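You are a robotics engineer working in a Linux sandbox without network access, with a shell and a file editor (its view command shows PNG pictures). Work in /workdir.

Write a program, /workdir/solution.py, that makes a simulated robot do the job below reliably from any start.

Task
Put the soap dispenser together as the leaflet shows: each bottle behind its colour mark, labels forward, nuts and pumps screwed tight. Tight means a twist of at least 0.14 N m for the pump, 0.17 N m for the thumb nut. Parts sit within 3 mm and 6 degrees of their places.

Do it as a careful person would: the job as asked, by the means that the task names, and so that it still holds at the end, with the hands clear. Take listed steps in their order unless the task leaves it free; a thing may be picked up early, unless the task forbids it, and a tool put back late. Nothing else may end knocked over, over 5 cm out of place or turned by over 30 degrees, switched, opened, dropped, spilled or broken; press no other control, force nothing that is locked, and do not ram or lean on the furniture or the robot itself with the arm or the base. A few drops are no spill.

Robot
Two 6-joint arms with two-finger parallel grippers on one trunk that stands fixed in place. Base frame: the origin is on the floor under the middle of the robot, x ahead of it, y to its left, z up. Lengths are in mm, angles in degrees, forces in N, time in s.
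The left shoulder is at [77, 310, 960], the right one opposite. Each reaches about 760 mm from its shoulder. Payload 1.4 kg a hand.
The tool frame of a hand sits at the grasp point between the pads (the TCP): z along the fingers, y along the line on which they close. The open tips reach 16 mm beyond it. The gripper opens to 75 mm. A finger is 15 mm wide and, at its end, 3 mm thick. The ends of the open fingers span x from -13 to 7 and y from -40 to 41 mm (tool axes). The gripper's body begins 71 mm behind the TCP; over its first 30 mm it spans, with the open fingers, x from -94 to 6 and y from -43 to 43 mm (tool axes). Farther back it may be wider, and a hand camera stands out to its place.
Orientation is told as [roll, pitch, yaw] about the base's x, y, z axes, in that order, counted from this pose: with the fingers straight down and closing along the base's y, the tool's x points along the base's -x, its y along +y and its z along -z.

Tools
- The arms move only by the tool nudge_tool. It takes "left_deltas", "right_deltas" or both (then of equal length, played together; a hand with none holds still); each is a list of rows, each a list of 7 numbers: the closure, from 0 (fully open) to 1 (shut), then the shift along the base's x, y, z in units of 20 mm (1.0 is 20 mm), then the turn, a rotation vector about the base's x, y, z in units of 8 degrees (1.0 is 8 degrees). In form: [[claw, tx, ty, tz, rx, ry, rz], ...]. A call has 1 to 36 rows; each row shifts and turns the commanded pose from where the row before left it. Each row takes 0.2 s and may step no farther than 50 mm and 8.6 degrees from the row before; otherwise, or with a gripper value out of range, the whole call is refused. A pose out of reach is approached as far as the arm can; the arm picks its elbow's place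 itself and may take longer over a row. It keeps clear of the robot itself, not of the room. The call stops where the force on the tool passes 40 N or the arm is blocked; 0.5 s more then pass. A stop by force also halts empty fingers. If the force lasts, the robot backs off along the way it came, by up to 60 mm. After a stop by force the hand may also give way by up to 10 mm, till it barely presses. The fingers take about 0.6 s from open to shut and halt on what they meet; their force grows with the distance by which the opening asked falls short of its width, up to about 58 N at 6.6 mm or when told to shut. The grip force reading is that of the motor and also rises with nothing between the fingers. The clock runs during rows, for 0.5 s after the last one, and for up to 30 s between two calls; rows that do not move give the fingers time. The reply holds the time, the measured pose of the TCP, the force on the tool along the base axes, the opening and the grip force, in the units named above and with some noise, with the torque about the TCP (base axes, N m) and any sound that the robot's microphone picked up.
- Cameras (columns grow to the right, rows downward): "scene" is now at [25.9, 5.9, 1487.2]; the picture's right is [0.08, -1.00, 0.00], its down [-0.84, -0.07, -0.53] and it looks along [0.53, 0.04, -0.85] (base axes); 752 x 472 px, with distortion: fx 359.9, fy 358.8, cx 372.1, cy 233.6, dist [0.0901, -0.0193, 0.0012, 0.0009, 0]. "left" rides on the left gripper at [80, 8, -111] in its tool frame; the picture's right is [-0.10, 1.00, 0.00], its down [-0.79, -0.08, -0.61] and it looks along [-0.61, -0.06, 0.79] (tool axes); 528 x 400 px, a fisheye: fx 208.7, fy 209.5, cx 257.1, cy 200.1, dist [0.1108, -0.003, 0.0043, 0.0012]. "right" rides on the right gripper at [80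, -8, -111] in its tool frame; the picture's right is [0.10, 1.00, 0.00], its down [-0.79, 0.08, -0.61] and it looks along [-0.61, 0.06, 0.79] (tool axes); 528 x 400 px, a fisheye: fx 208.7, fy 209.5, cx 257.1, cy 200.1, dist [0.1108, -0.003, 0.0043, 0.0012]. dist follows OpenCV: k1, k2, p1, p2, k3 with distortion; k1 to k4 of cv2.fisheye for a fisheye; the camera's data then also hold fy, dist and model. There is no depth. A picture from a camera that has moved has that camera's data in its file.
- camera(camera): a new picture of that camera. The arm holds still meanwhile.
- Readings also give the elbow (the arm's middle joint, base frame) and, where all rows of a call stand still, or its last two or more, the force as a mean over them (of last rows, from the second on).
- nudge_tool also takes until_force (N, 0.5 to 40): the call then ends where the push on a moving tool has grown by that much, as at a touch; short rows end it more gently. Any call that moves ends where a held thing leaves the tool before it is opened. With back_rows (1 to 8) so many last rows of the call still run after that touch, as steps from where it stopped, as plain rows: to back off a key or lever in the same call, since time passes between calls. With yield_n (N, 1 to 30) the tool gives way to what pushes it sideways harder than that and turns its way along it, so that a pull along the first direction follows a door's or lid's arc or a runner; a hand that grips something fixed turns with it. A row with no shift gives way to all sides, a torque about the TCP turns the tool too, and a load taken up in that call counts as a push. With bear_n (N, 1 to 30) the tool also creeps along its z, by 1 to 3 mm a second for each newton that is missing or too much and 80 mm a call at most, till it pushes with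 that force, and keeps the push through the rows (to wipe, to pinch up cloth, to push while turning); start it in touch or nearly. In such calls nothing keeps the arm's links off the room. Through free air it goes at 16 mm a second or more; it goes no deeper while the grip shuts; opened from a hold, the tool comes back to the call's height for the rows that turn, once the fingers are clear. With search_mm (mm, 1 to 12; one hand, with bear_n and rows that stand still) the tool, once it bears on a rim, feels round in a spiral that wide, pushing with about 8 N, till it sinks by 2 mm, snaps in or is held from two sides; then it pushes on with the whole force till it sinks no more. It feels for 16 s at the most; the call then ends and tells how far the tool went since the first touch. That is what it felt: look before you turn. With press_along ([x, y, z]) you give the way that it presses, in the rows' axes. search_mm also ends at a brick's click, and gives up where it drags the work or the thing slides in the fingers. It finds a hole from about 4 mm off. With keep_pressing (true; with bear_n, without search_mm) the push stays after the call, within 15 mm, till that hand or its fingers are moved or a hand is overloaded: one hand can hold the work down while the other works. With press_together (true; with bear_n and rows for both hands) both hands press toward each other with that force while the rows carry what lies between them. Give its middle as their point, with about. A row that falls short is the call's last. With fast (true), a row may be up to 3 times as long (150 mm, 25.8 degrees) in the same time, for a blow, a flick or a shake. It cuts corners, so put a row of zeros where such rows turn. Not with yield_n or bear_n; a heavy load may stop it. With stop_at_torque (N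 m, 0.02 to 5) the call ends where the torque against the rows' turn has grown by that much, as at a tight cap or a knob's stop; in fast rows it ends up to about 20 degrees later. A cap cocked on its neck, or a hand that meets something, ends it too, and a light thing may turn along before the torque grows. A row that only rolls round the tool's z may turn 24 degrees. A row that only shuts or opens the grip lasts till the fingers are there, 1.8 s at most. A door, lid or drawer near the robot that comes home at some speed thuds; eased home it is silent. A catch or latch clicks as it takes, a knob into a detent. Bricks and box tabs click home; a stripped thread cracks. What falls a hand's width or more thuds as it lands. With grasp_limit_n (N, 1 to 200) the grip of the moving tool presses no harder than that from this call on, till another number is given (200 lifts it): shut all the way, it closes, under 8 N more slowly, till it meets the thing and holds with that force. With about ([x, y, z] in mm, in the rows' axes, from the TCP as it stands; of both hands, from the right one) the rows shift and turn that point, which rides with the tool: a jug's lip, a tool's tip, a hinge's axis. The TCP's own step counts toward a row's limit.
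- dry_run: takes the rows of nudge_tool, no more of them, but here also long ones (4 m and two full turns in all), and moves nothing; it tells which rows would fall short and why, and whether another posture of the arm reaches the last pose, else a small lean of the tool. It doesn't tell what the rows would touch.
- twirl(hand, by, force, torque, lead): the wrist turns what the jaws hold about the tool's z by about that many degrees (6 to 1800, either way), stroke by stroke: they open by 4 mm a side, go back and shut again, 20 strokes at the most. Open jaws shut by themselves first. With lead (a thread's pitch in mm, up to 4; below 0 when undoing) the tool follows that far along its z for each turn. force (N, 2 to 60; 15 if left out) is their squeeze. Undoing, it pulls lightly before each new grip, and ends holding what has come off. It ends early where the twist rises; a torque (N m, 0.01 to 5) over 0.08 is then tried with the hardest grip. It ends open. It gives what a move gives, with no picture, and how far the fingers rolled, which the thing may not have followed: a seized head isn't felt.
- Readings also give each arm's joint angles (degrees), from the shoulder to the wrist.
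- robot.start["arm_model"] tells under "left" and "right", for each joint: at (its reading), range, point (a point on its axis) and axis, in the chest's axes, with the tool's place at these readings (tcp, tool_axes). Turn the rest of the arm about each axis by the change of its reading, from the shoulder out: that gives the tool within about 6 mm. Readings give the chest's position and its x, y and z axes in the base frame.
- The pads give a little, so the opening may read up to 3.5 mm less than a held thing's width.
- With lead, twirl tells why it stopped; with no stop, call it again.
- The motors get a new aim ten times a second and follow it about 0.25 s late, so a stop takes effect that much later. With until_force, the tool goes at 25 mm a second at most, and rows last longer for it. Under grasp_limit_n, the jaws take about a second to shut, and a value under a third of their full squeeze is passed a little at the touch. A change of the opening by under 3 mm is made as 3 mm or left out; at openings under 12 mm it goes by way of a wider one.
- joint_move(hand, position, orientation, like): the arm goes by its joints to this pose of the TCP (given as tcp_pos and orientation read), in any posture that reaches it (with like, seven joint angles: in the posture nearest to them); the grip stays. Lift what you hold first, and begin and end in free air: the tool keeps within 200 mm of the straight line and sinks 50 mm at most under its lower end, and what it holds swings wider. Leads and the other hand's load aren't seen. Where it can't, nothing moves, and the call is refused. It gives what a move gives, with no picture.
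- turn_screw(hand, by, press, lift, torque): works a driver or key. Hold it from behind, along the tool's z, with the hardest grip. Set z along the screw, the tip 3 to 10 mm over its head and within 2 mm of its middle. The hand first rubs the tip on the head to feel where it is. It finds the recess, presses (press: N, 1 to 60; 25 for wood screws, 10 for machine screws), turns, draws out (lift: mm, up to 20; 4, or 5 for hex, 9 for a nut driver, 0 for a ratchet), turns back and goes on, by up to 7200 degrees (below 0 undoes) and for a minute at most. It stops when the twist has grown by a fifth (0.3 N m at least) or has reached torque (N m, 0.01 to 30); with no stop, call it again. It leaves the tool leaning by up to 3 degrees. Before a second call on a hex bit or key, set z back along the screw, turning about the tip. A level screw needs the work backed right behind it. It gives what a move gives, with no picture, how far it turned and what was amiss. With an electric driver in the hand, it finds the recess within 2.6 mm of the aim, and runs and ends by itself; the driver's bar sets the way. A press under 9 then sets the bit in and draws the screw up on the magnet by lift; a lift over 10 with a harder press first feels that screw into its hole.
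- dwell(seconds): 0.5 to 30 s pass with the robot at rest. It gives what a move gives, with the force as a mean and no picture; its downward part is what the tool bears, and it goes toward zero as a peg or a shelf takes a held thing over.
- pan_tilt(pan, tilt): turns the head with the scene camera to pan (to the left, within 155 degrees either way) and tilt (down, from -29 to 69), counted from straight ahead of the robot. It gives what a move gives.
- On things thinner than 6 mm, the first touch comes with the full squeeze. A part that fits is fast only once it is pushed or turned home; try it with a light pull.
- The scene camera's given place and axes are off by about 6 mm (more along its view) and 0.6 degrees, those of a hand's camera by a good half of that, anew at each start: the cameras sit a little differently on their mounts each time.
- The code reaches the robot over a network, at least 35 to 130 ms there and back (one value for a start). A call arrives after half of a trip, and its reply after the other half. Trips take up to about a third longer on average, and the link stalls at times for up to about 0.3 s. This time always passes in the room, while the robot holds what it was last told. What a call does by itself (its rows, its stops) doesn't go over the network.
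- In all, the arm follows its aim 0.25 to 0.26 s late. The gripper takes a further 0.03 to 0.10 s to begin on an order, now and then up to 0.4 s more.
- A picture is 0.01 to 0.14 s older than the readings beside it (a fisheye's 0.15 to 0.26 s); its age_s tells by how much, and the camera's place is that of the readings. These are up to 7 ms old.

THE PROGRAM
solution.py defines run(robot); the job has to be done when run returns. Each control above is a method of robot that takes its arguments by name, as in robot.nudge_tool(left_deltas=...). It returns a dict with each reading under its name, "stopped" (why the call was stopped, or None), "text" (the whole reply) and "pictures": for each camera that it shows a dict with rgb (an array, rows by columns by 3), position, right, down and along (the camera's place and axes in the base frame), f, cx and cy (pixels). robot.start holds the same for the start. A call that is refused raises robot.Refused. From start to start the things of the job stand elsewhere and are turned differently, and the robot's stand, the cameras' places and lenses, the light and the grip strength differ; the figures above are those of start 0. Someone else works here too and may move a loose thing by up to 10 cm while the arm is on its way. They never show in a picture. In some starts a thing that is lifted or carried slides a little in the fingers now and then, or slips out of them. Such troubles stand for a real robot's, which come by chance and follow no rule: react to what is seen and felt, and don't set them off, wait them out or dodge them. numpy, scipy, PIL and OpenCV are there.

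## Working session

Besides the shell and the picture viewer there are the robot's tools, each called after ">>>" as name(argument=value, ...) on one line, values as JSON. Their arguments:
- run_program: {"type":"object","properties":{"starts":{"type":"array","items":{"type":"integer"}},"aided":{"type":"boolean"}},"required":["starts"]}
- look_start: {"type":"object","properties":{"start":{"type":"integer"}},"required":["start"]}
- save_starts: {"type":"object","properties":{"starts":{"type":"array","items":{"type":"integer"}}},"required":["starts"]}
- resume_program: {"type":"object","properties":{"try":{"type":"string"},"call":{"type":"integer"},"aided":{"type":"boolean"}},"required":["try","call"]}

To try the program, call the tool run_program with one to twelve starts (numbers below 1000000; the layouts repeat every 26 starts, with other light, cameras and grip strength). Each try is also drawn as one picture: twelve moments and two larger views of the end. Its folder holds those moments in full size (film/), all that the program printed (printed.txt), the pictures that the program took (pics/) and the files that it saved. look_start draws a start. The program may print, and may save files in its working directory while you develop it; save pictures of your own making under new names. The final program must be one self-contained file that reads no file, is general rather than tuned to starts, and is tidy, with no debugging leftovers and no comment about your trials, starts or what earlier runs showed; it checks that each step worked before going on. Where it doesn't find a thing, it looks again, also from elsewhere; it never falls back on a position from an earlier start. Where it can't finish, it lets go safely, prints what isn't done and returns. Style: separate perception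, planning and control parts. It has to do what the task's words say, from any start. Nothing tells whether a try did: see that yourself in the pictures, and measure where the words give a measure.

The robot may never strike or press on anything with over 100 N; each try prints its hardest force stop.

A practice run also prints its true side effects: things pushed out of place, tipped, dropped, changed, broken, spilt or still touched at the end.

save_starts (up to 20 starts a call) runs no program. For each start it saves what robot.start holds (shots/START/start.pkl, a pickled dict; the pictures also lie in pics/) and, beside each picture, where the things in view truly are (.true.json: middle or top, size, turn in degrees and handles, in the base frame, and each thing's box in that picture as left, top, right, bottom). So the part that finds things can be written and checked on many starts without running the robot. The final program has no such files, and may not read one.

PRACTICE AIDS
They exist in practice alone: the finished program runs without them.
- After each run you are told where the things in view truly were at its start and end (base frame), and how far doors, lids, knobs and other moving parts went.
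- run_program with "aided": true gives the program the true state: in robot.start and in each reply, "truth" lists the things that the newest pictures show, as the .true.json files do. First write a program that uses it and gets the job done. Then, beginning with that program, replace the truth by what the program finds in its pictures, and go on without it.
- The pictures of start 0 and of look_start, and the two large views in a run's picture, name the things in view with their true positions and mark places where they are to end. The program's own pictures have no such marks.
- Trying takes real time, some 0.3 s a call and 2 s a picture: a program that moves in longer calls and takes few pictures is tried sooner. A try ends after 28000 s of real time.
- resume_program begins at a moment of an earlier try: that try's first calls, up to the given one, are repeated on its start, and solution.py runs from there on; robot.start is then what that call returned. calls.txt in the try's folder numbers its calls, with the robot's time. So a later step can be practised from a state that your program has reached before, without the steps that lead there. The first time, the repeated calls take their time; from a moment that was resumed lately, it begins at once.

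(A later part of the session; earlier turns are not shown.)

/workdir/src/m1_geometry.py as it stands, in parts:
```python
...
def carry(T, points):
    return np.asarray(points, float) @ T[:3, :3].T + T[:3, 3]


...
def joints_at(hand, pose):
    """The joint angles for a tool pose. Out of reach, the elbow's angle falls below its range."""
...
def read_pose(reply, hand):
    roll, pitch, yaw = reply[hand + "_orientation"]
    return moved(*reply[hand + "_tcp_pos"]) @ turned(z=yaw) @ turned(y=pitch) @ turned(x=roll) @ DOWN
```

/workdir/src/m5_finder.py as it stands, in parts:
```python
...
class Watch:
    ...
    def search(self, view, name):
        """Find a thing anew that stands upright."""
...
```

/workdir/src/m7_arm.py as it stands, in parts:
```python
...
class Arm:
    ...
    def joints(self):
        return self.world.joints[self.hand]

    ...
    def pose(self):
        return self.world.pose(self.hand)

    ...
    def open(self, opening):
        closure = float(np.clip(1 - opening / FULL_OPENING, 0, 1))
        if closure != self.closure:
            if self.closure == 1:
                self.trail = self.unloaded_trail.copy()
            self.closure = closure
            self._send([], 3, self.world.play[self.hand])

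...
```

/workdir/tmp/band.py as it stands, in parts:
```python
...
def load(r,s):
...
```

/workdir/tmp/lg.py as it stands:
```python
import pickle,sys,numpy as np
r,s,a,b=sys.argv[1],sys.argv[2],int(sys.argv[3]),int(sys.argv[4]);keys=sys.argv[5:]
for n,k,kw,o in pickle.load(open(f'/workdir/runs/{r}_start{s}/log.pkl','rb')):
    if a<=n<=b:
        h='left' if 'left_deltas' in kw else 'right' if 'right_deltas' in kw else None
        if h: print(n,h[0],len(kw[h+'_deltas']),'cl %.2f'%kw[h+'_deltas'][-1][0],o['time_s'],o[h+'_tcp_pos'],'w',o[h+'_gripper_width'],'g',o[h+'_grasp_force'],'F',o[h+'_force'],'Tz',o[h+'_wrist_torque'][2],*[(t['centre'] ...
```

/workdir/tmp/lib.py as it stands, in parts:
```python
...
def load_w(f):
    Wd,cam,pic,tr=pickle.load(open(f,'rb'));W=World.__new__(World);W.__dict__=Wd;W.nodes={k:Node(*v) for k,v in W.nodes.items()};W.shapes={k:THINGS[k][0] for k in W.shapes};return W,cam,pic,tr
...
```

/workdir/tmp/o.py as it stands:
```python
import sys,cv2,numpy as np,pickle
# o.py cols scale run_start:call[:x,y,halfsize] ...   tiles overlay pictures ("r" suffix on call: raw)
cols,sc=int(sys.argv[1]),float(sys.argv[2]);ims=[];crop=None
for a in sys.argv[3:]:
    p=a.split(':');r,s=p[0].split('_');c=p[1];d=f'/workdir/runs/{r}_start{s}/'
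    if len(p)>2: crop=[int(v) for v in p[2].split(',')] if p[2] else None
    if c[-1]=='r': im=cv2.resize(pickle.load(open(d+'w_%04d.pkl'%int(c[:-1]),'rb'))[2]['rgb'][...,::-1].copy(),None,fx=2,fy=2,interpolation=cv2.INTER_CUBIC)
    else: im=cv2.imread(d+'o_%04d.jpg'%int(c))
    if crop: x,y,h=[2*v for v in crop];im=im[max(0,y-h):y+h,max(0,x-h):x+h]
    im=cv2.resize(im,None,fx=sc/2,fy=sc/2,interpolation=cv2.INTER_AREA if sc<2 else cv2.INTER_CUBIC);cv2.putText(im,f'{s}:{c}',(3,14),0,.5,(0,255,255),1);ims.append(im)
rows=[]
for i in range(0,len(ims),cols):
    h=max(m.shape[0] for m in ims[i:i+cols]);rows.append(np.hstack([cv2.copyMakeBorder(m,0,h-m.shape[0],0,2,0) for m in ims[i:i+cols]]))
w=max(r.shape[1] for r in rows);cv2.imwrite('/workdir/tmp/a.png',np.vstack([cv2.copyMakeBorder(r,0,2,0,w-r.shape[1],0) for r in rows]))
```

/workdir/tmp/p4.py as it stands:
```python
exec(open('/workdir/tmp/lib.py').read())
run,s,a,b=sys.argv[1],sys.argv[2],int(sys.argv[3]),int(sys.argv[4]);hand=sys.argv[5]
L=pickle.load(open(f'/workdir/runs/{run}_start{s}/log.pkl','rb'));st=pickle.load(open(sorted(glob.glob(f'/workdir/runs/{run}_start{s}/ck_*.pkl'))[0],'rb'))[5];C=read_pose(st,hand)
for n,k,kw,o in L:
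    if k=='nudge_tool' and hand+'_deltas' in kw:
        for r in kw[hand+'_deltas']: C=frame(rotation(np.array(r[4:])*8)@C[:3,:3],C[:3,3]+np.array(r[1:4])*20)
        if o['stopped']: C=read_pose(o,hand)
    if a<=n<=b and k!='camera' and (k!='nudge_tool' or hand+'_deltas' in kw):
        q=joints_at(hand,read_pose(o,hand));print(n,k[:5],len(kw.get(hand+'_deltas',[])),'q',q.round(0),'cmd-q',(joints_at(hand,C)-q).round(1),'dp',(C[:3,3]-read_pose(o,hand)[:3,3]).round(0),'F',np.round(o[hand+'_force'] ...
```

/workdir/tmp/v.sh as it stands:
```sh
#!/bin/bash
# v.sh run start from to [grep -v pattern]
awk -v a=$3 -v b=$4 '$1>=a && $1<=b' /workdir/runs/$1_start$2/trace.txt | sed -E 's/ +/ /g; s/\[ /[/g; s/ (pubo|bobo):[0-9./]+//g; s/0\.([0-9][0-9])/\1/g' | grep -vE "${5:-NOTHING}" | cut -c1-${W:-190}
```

```bash
cd /workdir; python3 tmp/lg.py 042 111 352 425 | grep "cl 1.00" | cut -c1-200; python3 tmp/o.py 4 2 042_111:408:264,170,100 042_111:416:264,170,100 042_111:433:264,170,100 042_111:463:264,170,100
```

```text
362 l 3 cl 1.00 899.1 [245.3, 71.0, 874.9] w 23.8 g 30.0 F [0.8, 1.4, 3.6] Tz -0.03
363 l 15 cl 1.00 902.7 [242.4, 69.9, 873.5] w 23.8 g 30.1 F [-2.1, 2.3, -0.7] Tz 0.07
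364 l 15 cl 1.00 906.3 [240.3, 70.9, 873.4] w 23.8 g 30.1 F [0.6, -1.7, 0.1] Tz 0.09
365 l 11 cl 1.00 909.1 [242.7, 73.1, 873.9] w 23.8 g 29.8 F [1.8, -2.2, 0.3] Tz 0.08
366 l 4 cl 1.00 910.5 [242.6, 73.0, 873.7] w 23.8 g 30.6 F [0.0, -1.3, -0.8] Tz 0.01
370 l 3 cl 1.00 922.1 [246.5, 73.2, 876.9] w 22.4 g 30.6 F [2.4, -1.3, 0.4] Tz -0.06
371 l 15 cl 1.00 925.7 [244.7, 69.3, 874.6] w 22.1 g 30.4 F [-2.7, 2.0, -0.5] Tz 0.1
372 l 15 cl 1.00 929.3 [239.8, 69.0, 874.4] w 22.1 g 29.8 F [0.4, -3.3, 0.9] Tz 0.11
373 l 11 cl 1.00 932.3 [241.1, 73.2, 875.2] w 22.1 g 29.8 F [-0.1, -3.0, 0.6] Tz 0.04
374 l 4 cl 1.00 933.9 [240.9, 73.3, 875.0] w 22.1 g 30.1 F [-0.2, -0.8, 1.1] Tz 0.04
378 l 3 cl 1.00 945.6 [246.1, 72.3, 875.9] w 23.8 g 30.5 F [2.7, -0.2, 1.1] Tz -0.05
379 l 15 cl 1.00 949.2 [243.7, 69.6, 873.5] w 23.8 g 30.5 F [-2.6, 2.3, -0.6] Tz 0.09
380 l 15 cl 1.00 952.8 [240.0, 69.9, 873.4] w 23.8 g 30.0 F [0.9, -2.3, 1.4] Tz 0.1
381 l 11 cl 1.00 955.6 [241.8, 73.0, 874.0] w 23.8 g 29.8 F [0.1, -1.3, 1.9] Tz 0.06
382 l 4 cl 1.00 957.0 [241.5, 72.9, 873.9] w 23.8 g 30.8 F [0.1, -0.8, 0.6] Tz -0.02
386 l 3 cl 1.00 968.5 [245.9, 71.3, 874.0] w 23.1 g 29.9 F [2.0, 0.0, 0.8] Tz -0.01
387 l 15 cl 1.00 972.1 [243.7, 69.5, 872.0] w 22.4 g 30.5 F [-1.9, 2.1, -0.4] Tz 0.08
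388 l 15 cl 1.00 975.7 [239.9, 69.9, 872.2] w 22.4 g 30.7 F [1.0, -1.9, 0.2] Tz 0.05
389 l 11 cl 1.00 978.5 [241.4, 73.1, 872.5] w 22.4 g 30.6 F [0.4, -1.9, 0.4] Tz 0.12
390 l 4 cl 1.00 979.9 [241.1, 72.9, 872.4] w 22.4 g 30.6 F [0.4, -1.1, -0.2] Tz 0.02
394 l 3 cl 1.00 991.6 [245.7, 71.6, 874.1] w 23.8 g 30.7 F [2.4, -0.8, 1.0] Tz -0.03
395 l 15 cl 1.00 995.2 [242.9, 69.9, 871.6] w 23.8 g 29.9 F [-3.0, 3.4, 0.0] Tz 0.04
396 l 15 cl 1.00 998.8 [240.2, 70.1, 871.5] w 23.8 g 30.4 F [1.4, -2.3, 0.8] Tz 0.05
397 l 11 cl 1.00 1001.6 [242.4, 73.2, 872.3] w 23.8 g 30.4 F [0.7, -2.1, 1.1] Tz 0.07
398 l 4 cl 1.00 1003.0 [242.4, 73.3, 872.2] w 23.8 g 30.1 F [-0.3, -1.0, 0.6] Tz 0.0
402 l 3 cl 1.00 1014.4 [245.8, 71.7, 873.0] w 23.5 g 30.2 F [3.6, -1.4, -0.1] Tz 0.0
403 l 15 cl 1.00 1018.0 [243.9, 69.4, 870.9] w 22.4 g 29.8 F [-2.0, 3.1, 0.0] Tz 0.07
404 l 15 cl 1.00 1021.6 [239.6, 69.0, 870.6] w 22.1 g 29.5 F [0.7, -1.4, 1.5] Tz 0.06
405 l 11 cl 1.00 1024.4 [241.3, 72.9, 871.0] w 22.1 g 30.0 F [-0.3, -2.3, 2.3] Tz 0.05
406 l 4 cl 1.00 1025.8 [241.0, 72.8, 871.0] w 22.1 g 29.3 F [-0.3, -1.6, 0.5] Tz 0.06
410 l 3 cl 1.00 1037.3 [245.8, 71.4, 871.4] w 23.8 g 30.6 F [2.6, -1.0, -0.1] Tz -0.01
411 l 15 cl 1.00 1040.9 [242.7, 70.0, 869.2] w 23.8 g 30.0 F [-2.8, 2.6, -0.1] Tz 0.08
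412 l 15 cl 1.00 1044.5 [240.2, 70.4, 868.9] w 23.8 g 29.8 F [1.2, -2.6, 0.8] Tz 0.04
413 l 11 cl 1.00 1047.4 [242.3, 73.2, 869.6] w 23.8 g 30.3 F [0.2, -2.1, 1.3] Tz 0.07
414 l 4 cl 1.00 1048.8 [242.1, 73.1, 869.5] w 23.8 g 30.3 F [-0.3, -0.2, 0.2] Tz 0.0
418 l 3 cl 1.00 1060.4 [245.6, 71.1, 871.1] w 23.1 g 30.1 F [2.4, -1.8, 1.1] Tz -0.06
419 l 11 cl 1.00 1063.2 [244.7, 69.9, 869.3] w 22.4 g 30.4 F [-1.3, 1.4, -0.2] Tz 0.08
420 l 5 cl 1.00 1064.8 [244.1, 69.7, 868.9] w 22.4 g 30.6 F [-1.5, 2.6, -0.1] Tz 0.07
421 l 5 cl 1.00 1066.4 [243.1, 69.7, 868.7] w 22.4 g 30.1 F [-1.9, 2.0, 0.6] Tz 0.07
422 l 5 cl 1.00 1068.0 [242.3, 69.3, 868.5] w 22.4 g 30.8 F [-3.1, 2.5, -0.1] Tz 0.08
423 l 5 cl 1.00 1069.5 [241.2, 69.5, 869.0] w 22.4 g 30.1 F [1.3, -3.3, 1.4] Tz 0.03
424 l 5 cl 1.00 1071.2 [241.0, 69.1, 868.7] w 22.4 g 30.6 F [0.7, -2.8, 0.6] Tz 0.02
425 l 5 cl 1.00 1072.8 [240.0, 69.1, 868.7] w 22.4 g 30.1 F [1.2, -1.3, 1.0] Tz 0.07
```

View /workdir/tmp/a.png

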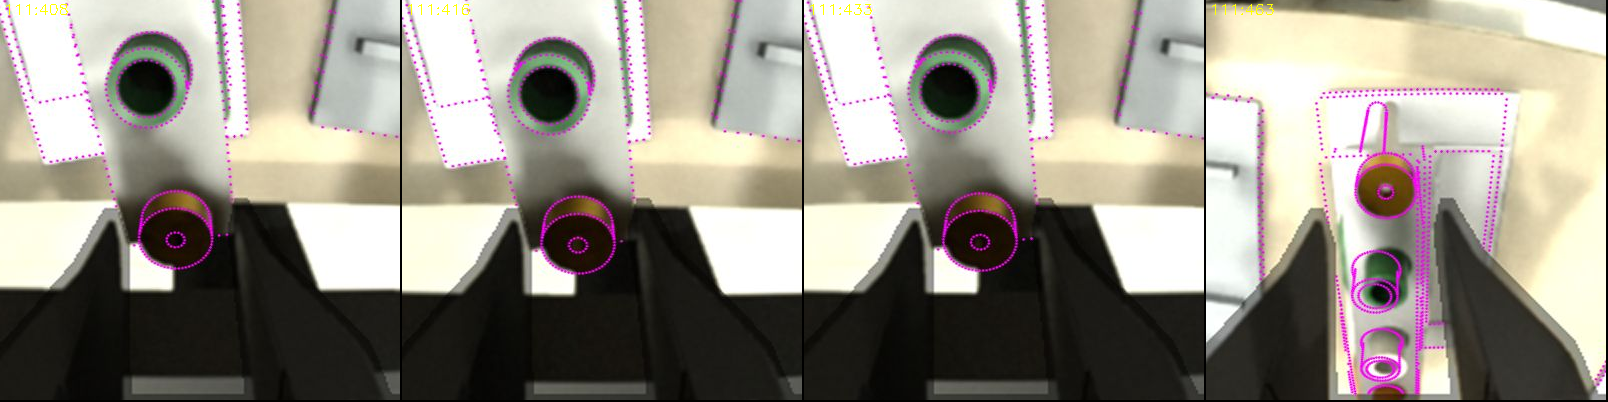

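```bash
cd /workdir; python3 tmp/p4.py 042 111 436 445 left | cut -c1-220; python3 - <<'E'
import pickle,numpy as np
np.set_printoptions(suppress=True,linewidth=200,precision=2)
for n,k,kw,o in pickle.load(open('/workdir/runs/042_start111/log.pkl','rb')):
    if 441<=n<=445: print(n,np.array(kw['left_deltas'])[:3,1:]*[20,20,20,8,8,8],o['left_orientation'],o['left_wrist_torque'],o['left_joint angles'],o['stopped'])
E
grep -n "444\|443" runs/042_start111/calls.txt | cut -c1-300 | head; ls runs/042_start111/film
```

```text
436 nudge 5 q [-42.   8. 122.  49.  -1.  97.] cmd-q [ 0.4  0.7 -0.6 -0.   0.2 -0.9] dp [ 3.  0. -1.] F [-3.  2.  0.]
437 nudge 5 q [-42.  11. 119.  50.  -1.  80.] cmd-q [-0.2  0.9 -0.9  0.2  0.3 -1.5] dp [ 2. -1. -1.] F [-2.  2.  1.]
438 nudge 5 q [-43.  13. 116.  50.  -1.  62.] cmd-q [-0.3  1.1 -1.1  0.5  0.3 -1.1] dp [ 2. -2. -1.] F [-3.  2.  0.]
439 nudge 5 q [-45.  15. 113.  51.  -1.  46.] cmd-q [-0.3  0.9 -1.   0.4  0.3 -1.1] dp [ 2. -1. -1.] F [-2.  2.  0.]
440 nudge 5 q [-47.  17. 111.  51.  -1.  30.] cmd-q [-0.2  0.7 -0.8  0.2  0.2 -1. ] dp [ 2. -2. -1.] F [-3.  3. -0.]
441 nudge 5 q [-49.  18. 110.  52.  -1.  14.] cmd-q [-0.3  0.7 -0.8  0.2  0.3 -1. ] dp [ 2. -2. -1.] F [-3.  3. -0.]
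442 nudge 5 q [-51.  18. 109.  52.  -1.  -1.] cmd-q [-0.3  0.8 -0.8  0.3  0.3 -1.1] dp [ 2. -2. -1.] F [-3.  3. -0.]
443 nudge 5 q [-54.  17. 110.  51.  -1. -17.] cmd-q [-0.2 -0.9  1.  -0.7  0.4 -1.1] dp [-0.  2.  0.] F [ 2. -3.  2.]
444 nudge 5 q [-56.  15. 112.  49.  -3. -26.] cmd-q [0. 0. 0. 0. 0. 0.] dp [0. 0. 0.] F [-2.  3.  0.]
445 nudge 4 q [-55.  15. 112.  48.  -4. -25.] cmd-q [-0.2 -0.3 -0.1 -0.1  0.6 -1.1] dp [ 2. -1.  2.] F [-2.  3. -0.]
441 [[-0.2   0.   -0.1  -0.02 -0.09 -6.  ]
 [-0.3   0.   -0.   -0.01 -0.09 -6.  ]
 [-0.2   0.   -0.1  -0.01 -0.08 -6.  ]] [-1.1, -0.5, -34.9] [0.03, -0.1, 0.05] [49.0, 18.0, 0.0, 109.6, 51.6, 89.0, 14.1] None
442 [[-0.2   0.1  -0.   -0.02 -0.09 -5.99]
 [-0.2  -0.   -0.   -0.01 -0.08 -6.  ]
 [-0.1  -0.1  -0.1  -0.01 -0.09 -6.  ]] [-0.9, -0.9, -52.8] [-0.11, -0.03, 0.09] [51.4, 18.1, 0.0, 109.5, 51.5, 89.1, -1.3] None
443 [[-5.5   7.    3.2  -0.04 -0.1  -6.  ]
 [ 3.9  -5.2  -1.1  -1.24 -1.1  -6.  ]
 [-0.1   0.1   0.    0.07 -0.21 -5.99]] [-0.5, -1.9, -70.8] [0.06, -0.02, 0.11] [53.8, 17.2, 0.0, 110.4, 50.7, 88.9, -17.0] None
444 [[-0.1   0.2   0.    0.07 -0.21 -6.  ]
 [-2.5  -1.6  -0.3  -0.53  0.58 -6.03]
 [-0.1   0.2   0.   -0.01 -0.26 -5.99]] [-0.6, -5.6, -82.1] [-0.01, 0.0, -0.01] [55.5, 15.2, 0.0, 111.5, 48.5, 86.9, -26.5] stopped in row 4 (left hand): the force on the tool passed its limit at 68 N (the readings are from after the stop); the commanded pose is now the measured one
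445 [[ 0.2  -0.4   0.4  -0.11 -0.06 -0.  ]
 [ 0.3  -0.4   0.3  -0.11 -0.06 -0.  ]
 [ 0.    0.    0.    0.    0.    0.  ]] [-1.3, -5.7, -80.7] [0.05, 0.0, -0.02] [55.4, 15.4, 0.0, 111.5, 48.5, 86.4, -25.3] None
443:443 1106.7 s nudge_tool
444:444 1108.0 s nudge_tool
00_0s.png
01_88s.png
02_135s.png
03_219s.png
04_353s.png
05_519s.png
06_724s.png
07_999s.png
08_1126s.png
09_1277s.png
10_1369s.png
11_1478s.png
```

```bash
cd /workdir; python3 - <<'E'
import pickle,glob,numpy as np,re
# last chunks of every nut tightening
for d in sorted(glob.glob('/workdir/runs/04[02]_start*')):
    L={n:(k,kw,o) for n,k,kw,o in pickle.load(open(d+'/log.pkl','rb'))}
    T=open(d+'/trace.txt').read().split('\n');last=None
    for l in T:
        if ' stroke ' in l: last=l
        if '== done screw the' in l and 'nut' in l:
            n=int(last.split()[0]);h=last.split()[3]
            print(d[-7:],h[0],' | '.join('%.1f %.2f F%.0f'%(L[i][2][h+'_gripper_width'],L[i][2][h+'_wrist_torque'][2],np.linalg.norm(L[i][2][h+'_force'])) for i in range(n-4,n+1) if h+'_gripper_width' in L[i][2]))
E
```

```text
start64 l 23.0 -0.02 F3 | 22.6 0.07 F5 | 22.6 0.18 F2 | 22.6 0.38 F2 | 22.6 0.52 F3
start64 l 22.6 0.10 F2 | 22.6 0.07 F4 | 22.2 0.15 F4 | 22.2 0.42 F3 | 22.6 0.56 F3
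start65 l 23.7 0.05 F4 | 23.7 0.13 F3 | 22.2 0.15 F4 | 22.2 0.44 F4 | 22.8 0.46 F4
start65 l 22.5 0.04 F7 | 22.5 0.09 F6 | 22.5 0.28 F8 | 22.5 0.51 F3 | 23.4 0.44 F3
start66 l 24.0 -0.06 F4 | 23.6 0.06 F4 | 22.4 0.15 F6 | 22.4 0.34 F5 | 22.4 0.49 F4
start66 l 22.4 0.08 F2 | 22.0 0.04 F4 | 22.0 0.17 F4 | 22.4 0.43 F4 | 22.8 0.41 F3
start67 l 22.4 0.06 F3 | 22.4 0.04 F5 | 22.1 0.19 F7 | 22.4 0.52 F5 | 23.0 0.43 F8
start67 l 23.8 0.07 F4 | 23.8 0.25 F4 | 22.7 0.14 F4 | 22.4 0.48 F3 | 22.7 0.56 F5
start68 l 23.8 0.05 F5 | 23.8 0.15 F4 | 22.1 0.13 F1 | 22.1 0.38 F4 | 22.7 0.53 F5
start68 l 42.1 -0.05 F5 | 23.5 -0.12 F5 | 22.1 0.35 F4 | 22.4 0.59 F6
start69 l 23.9 0.03 F4 | 23.9 0.16 F4 | 22.4 0.12 F3 | 22.4 0.40 F3 | 22.4 0.57 F5
start69 r 22.4 0.07 F5 | 22.4 0.05 F4 | 22.4 0.21 F4 | 22.4 0.39 F4 | 22.4 0.60 F4
start70 l 22.4 0.04 F4 | 22.4 0.07 F2 | 22.4 0.28 F5 | 22.8 0.62 F5 | 23.4 0.46 F4
start70 r 23.1 0.06 F3 | 22.8 -0.03 F2 | 22.4 0.25 F7 | 22.4 0.50 F6 | 22.4 0.67 F5
start71 l 22.6 0.11 F2 | 22.6 0.08 F4 | 22.3 0.23 F4 | 22.3 0.43 F4 | 22.3 0.60 F3
start71 l 41.8 -0.03 F5 | 23.0 -0.02 F4 | 23.0 0.14 F4 | 23.0 0.35 F6 | 23.5 0.42 F7
start72 l 22.3 0.08 F5 | 22.2 0.06 F5 | 22.2 0.27 F7 | 22.5 0.49 F7 | 23.4 0.42 F7
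start72 l 22.3 0.08 F2 | 22.2 0.06 F2 | 22.2 0.12 F3 | 22.2 0.36 F2 | 22.5 0.52 F2
start73 l 22.3 0.07 F4 | 22.3 0.04 F3 | 22.3 0.13 F4 | 22.3 0.35 F5 | 22.3 0.49 F5
start73 l 22.3 0.08 F6 | 22.3 0.09 F8 | 22.3 0.25 F7 | 22.3 0.38 F5 | 23.0 0.43 F4
start74 l 22.5 0.03 F5 | 22.5 0.06 F3 | 22.5 0.25 F4 | 22.5 0.50 F2 | 23.1 0.47 F3
start74 l 22.6 0.07 F3 | 22.6 0.05 F4 | 22.6 0.25 F7 | 22.6 0.58 F3 | 23.4 0.47 F5
start75 l 22.7 0.06 F2 | 22.7 0.06 F3 | 22.7 0.25 F2 | 22.7 0.48 F2 | 23.0 0.45 F3
start75 l 23.8 0.06 F4 | 23.8 0.15 F3 | 23.0 0.00 F3 | 22.3 0.41 F2 | 22.3 0.60 F5
tart102 r 22.8 -0.01 F5 | 22.8 0.10 F6 | 22.4 0.30 F1 | 22.4 0.56 F7 | 22.8 0.56 F5
tart102 l 23.4 0.08 F3 | 23.4 0.13 F3 | 22.4 0.23 F3 | 22.4 0.48 F4 | 22.4 0.56 F4
tart103 l 22.5 0.02 F4 | 22.5 0.06 F5 | 22.5 0.24 F5 | 22.5 0.47 F5 | 23.1 0.45 F4
tart103 l 23.4 0.07 F4 | 22.5 0.07 F5 | 22.5 0.13 F4 | 22.2 0.33 F4 | 22.2 0.40 F5
tart104 l 23.5 0.04 F4 | 23.1 0.07 F3 | 22.4 0.17 F3 | 22.4 0.46 F3 | 22.4 0.64 F3
tart104 r 23.1 0.03 F6 | 22.4 0.07 F7 | 22.4 0.21 F5 | 22.4 0.46 F5 | 22.4 0.50 F5
tart106 l 22.0 0.07 F2 | 22.0 0.05 F3 | 22.0 0.17 F3 | 22.0 0.41 F4 | 22.4 0.48 F3
tart106 l 22.4 0.08 F4 | 22.4 0.07 F4 | 22.4 0.27 F3 | 22.4 0.42 F5 | 23.2 0.46 F5
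tart107 l 23.7 0.09 F3 | 23.2 0.10 F3 | 22.3 0.25 F5 | 22.3 0.52 F4 | 23.0 0.44 F3
tart107 l 42.1 -0.06 F5 | 23.7 -0.05 F5 | 22.1 0.28 F6 | 22.3 0.60 F6 | 22.8 0.62 F6
tart108 r 22.5 0.07 F7 | 22.5 0.06 F6 | 22.5 0.11 F5 | 22.5 0.40 F7 | 22.5 0.53 F6
tart108 l 23.7 0.04 F3 | 23.7 0.13 F3 | 22.3 0.18 F3 | 22.3 0.44 F4 | 22.3 0.52 F2
tart109 l 24.0 0.06 F4 | 23.8 0.11 F3 | 22.1 0.14 F5 | 22.4 0.42 F4 | 22.7 0.44 F5
tart109 l 23.8 0.10 F5 | 23.0 0.04 F5 | 22.1 0.22 F5 | 22.4 0.48 F6 | 23.2 0.41 F7
tart110 l 42.2 -0.01 F5 | 23.5 -0.01 F6 | 22.1 0.37 F6 | 22.3 0.48 F7
tart110 l 22.3 0.08 F3 | 22.3 0.12 F4 | 22.3 0.27 F3 | 22.6 0.54 F4 | 23.5 0.41 F4
tart111 l 22.4 0.05 F4 | 22.4 0.07 F5 | 22.4 0.13 F1 | 22.4 0.44 F7 | 23.1 0.45 F8
tart112 l 42.3 -0.08 F4 | 23.4 -0.10 F3 | 22.0 0.32 F3 | 22.4 0.60 F4 | 23.1 0.50 F4
tart112 l 24.1 0.06 F5 | 23.8 0.16 F4 | 22.4 0.19 F4 | 22.4 0.44 F5 | 23.1 0.45 F4
tart113 l 22.5 0.05 F4 | 22.5 0.07 F5 | 22.2 0.21 F6 | 22.2 0.43 F5 | 22.5 0.58 F7
tart113 l 23.5 0.18 F4 | 24.0 0.29 F4 | 23.0 0.03 F3 | 22.5 0.51 F4 | 23.0 0.50 F4
```

```bash
cd /workdir; cat > tmp/nx.py <<'E'
exec(open('/workdir/tmp/lib.py').read())
import re
def rel(d,L,n,h,name):
    ws=sorted(f for f in glob.glob(d+'/w_*.pkl') if int(f[-8:-4])<=n);W,cam,pic,tr=load_w(ws[-1])
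    W.joints[h]=joints_at(h,read_pose(L[n][2],h));return carry(W.pose(name,h),(0,0,11.5))
for d in sorted(glob.glob('/workdir/runs/042_start*')):
    L={n:(k,kw,o) for n,k,kw,o in pickle.load(open(d+'/log.pkl','rb'))}
    T=open(d+'/trace.txt').read().split('\n');last=None
    for l in T:
        if ' stroke ' in l: last=l
        if '== done screw the' in l and 'nut' in l:
            n=int(last.split()[0]);h=last.split()[3];name=re.search(r'(\w+ nut)',l).group(1)
            print(d[-7:],h[0],*[rel(d,L,i,h,name).round(1) for i in range(n-2,n+1)],re.search(r'err\(.*?\)',l).group(0))
    if '111' in d:
        for i in range(435,445): print(i,rel(d,L,i,'left','second nut').round(1))
E
OMP_NUM_THREADS=1 python3 tmp/nx.py
```

```text
tart102 r [-0.4  0.9  6. ] [-0.2  1.   5.7] [0.6 1.2 5.9] err(-0.1 -0.9 0.5 y0 l0)
tart102 l [ 2.9 -0.1  7.7] [1.6 0.  7.8] [1.7 0.4 8. ] err(-1.1 -0.5 0.5 y-0 l0)
tart103 l [-1.   1.3  9.7] [-0.4  1.4  9.4] [0.4 1.2 9.2] err(0.5 0.3 0.5 y-0 l0)
tart103 l [ 2.1 -0.3  7.8] [0.4 0.3 7.8] [0.4 0.5 7.8] err(-0.2 0.1 0.5 y0 l0)
tart104 l [3.8 0.5 7.7] [3.9 0.  7.4] [ 2.8 -0.3  7.9] err(-0.1 1.4 0.5 y0 l0)
tart104 r [ 5.2 -0.2  7.5] [ 2.6 -0.3  7.6] [ 2.6 -0.4  7.7] err(-0.2 -0.1 0.5 y0 l0)
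tart106 l [ 3.5 -0.2  7.5] [2.1 0.  7.6] [ 2.1 -0.   7.6] err(0.4 0.0 0.5 y-0 l0)
tart106 l [ 1.   2.1 10.6] [ 2.   2.  10.6] [ 2.4  2.  10.4] err(-0.6 -0.4 0.5 y0 l0)
tart107 l [2.5 1.6 8.3] [3.3 1.  8.4] [4.5 0.6 8.2] err(-0.2 0.6 0.5 y-0 l0)
tart107 l [ 2.2 -0.7  7. ] [ 0.  -0.5  7.1] [ 0.8 -0.1  7.1] err(-0.0 0.5 0.5 y0 l0)
tart108 r [2.3 1.2 6.9] [2.6 0.6 6.9] [2.5 0.1 6.8] err(0.2 0.1 0.5 y0 l0)
tart108 l [ 4.1 -0.1  7.4] [2.6 0.4 7.6] [2.7 0.3 7.7] err(0.4 -0.6 0.5 y0 l0)
tart109 l [2.1 1.5 9.3] [2.9 1.2 9.3] [3.7 0.9 9.3] err(0.1 -0.2 0.5 y-0 l0)
tart109 l [-0.3  0.4  8.9] [0.3 1.  8.9] [1.9 1.1 8.6] err(-0.6 1.1 0.5 y-0 l0)
tart110 l [-0.7 -1.4  7.4] [ 2.3 -0.8  5.7] [ 2.3 -0.8  5.8] err(-0.3 1.2 0.5 y0 l0)
tart110 l [0.9 1.7 6.9] [2.  1.8 7.7] [2.3 1.4 7.6] err(-0.8 -0.6 0.5 y0 l0)
tart111 l [-2.4  0.6  7.5] [-2.4  0.5  7.2] [-2.   0.8  7.2] err(0.0 -0.5 0.5 y-0 l0)
435 [-0.9 -0.6  8.8]
436 [ 0.1 -0.5  8.4]
437 [-1.7 -0.5  8.2]
438 [-1.6 -0.2  8. ]
439 [-1.7  0.3  7.9]
440 [-1.4  0.7  7.8]
441 [-1.2  1.1  7.9]
442 [-0.6  1.4  8. ]
443 [1.9 1.3 8.5]
444 [14.5  3.6 11.1]
tart112 l [1.7 0.8 8.4] [0.7 0.5 8.1] [2.5 0.9 8.2] err(-0.3 -0.1 0.5 y-0 l0)
tart112 l [2.9 2.1 8.8] [3.8 1.8 8.5] [5.4 1.5 8. ] err(-0.5 -0.4 0.5 y0 l0)
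tart113 l [-0.3 -0.3  6.7] [-0.2  0.4  6.8] [0.4 0.7 6.7] err(0.2 -0.5 0.5 y-0 l0)
tart113 l [2.2 0.5 7.8] [3.6 0.3 7.8] [ 4.6 -0.5  7.8] err(-0.6 1.0 0.5 y-0 l0)
```

```bash
cd /workdir; W=230 tmp/v.sh 042 111 451 465 | grep "see "; W=230 tmp/v.sh 042 105 119 146 | grep "see \|TROU\|settle"; python3 tmp/o.py 3 1 042_105:109 042_105:121 042_105:123 042_105:143 042_105:146 042_105:112 2>&1 | tail -1; ls runs/042_start105/o_01[0-2]*
```

```text
 451 1124 see s holder:47/53/43 pan:82/1.00/81 fipu:72/96/66 sepu:70/97/65 thpu:68/96/65 orbo:71/68/68 !grbo:32/70/31 whbo:58/70/51 finu:62/1.00/58 !senu:26/1.00/12 plate:42/74/40
 451 1124 see s holder:47/56/44 pan:82/1.00/81 fipu:72/96/66 sepu:70/97/65 thpu:68/96/65 orbo:72/68/69 !grbo:35/70/32 whbo:59/70/52 finu:64/1.00/60 plate:43/78/41
 452 1124 see s holder:46/56/43 pan:82/1.00/81 fipu:71/96/66 sepu:69/97/64 thpu:68/96/65 orbo:73/68/70 !grbo:36/70/33 whbo:60/70/53 finu:64/1.00/62 plate:43/78/40
 456 1139 see l holder:44/47/37 sepu:71/97/66 thpu:68/97/59 grbo:34/71/29 whbo:44/63/28 !plate:24/65/22
 458 1147 see l holder:57/22/55 fipu:77/36/74 grbo:75/59/73 plate:50/41/45
 460 1151 see l holder:59/32/56 fipu:69/85/68 sepu:72/91/67 thpu:70/91/69 orbo:48/73/30 grbo:43/69/40 whbo:46/73/38 finu:60/39/55 plate:34/69/29
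 463 1178 see l holder:42/31/31 pan:78/1.00/77 fipu:72/29/67 thpu:55/14/54 !grbo:22/66/13 whbo:44/61/27 !plate:22/62/16 senu:78/1.00/77
 465 1181 see l holder:39/28/26 pan:81/1.00/80 fipu:54/14/54 !grbo:27/60/20 whbo:52/44/44 !plate:31/49/27 senu:76/1.00/74
 121 332 see l holder:61/72/58 plate:69/47/68 pan:61/1.00/55 fipu:33/20/09 sepu:61/55/33 thpu:45/16/00 grbo:73/52/64 whbo:73/79/69 senu:56/76/03 orbo:81/1.00/79
 122 335 settle miss [-0.6 0.2 -1.4] [0.2 0.3 -0.3]
 123 335 see l holder:63/69/62 plate:70/46/56 pan:66/1.00/60 sepu:68/31/23 grbo:69/36/66 whbo:67/76/63 senu:60/76/02 orbo:63/1.00/56
 127 342 TROUBLE in grip a finger met something on its way down to the orange bottle
 130 352 see s holder:71/87/68 plate:87/1.00/87 pan:86/1.00/86 fipu:72/96/66 sepu:72/95/66 thpu:73/96/67 grbo:70/89/63 whbo:73/90/69 finu:81/1.00/79 senu:78/1.00/75 orbo:73/1.00/61
 130 352 see s holder:71/87/68 plate:87/1.00/87 pan:86/1.00/86 fipu:72/96/66 sepu:72/95/66 thpu:73/96/67 grbo:69/89/62 whbo:73/90/69 finu:81/1.00/79 senu:78/1.00/75
 131 352 see s holder:72/87/69 plate:87/1.00/87 pan:86/1.00/86 fipu:72/96/66 sepu:73/95/67 thpu:73/96/66 grbo:69/89/63 whbo:73/90/70 finu:80/1.00/79 senu:78/1.00/75
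 134 359 see l pan:85/18/85
 136 365 see l pan:76/1.00/73
 140 377 see l pan:83/1.00/82
 143 398 see l holder:59/68/55 plate:72/53/72 pan:80/1.00/76 grbo:66/43/59 whbo:68/65/64 finu:17/12/10 senu:53/76/02 orbo:36/94/33
 144 401 settle miss [1.8 -0.9 -0.2] [0.1 -0. -0.3]
 145 403 settle miss [0.1 -0.9 -0.7] [0. 0. 0.2]
 146 403 see l holder:57/66/50 plate:71/51/71 pan:78/1.00/74 grbo:70/36/66 whbo:71/63/67 senu:63/73/03 !orbo:23/91/16
 146 403 TROUBLE in see the orange bottle is not where it was

runs/042_start105/o_0100.jpg
runs/042_start105/o_0102.jpg
runs/042_start105/o_0105.jpg
runs/042_start105/o_0109.jpg
runs/042_start105/o_0110.jpg
runs/042_start105/o_0113.jpg
runs/042_start105/o_0115.jpg
runs/042_start105/o_0118.jpg
runs/042_start105/o_0121.jpg
runs/042_start105/o_0123.jpg
```

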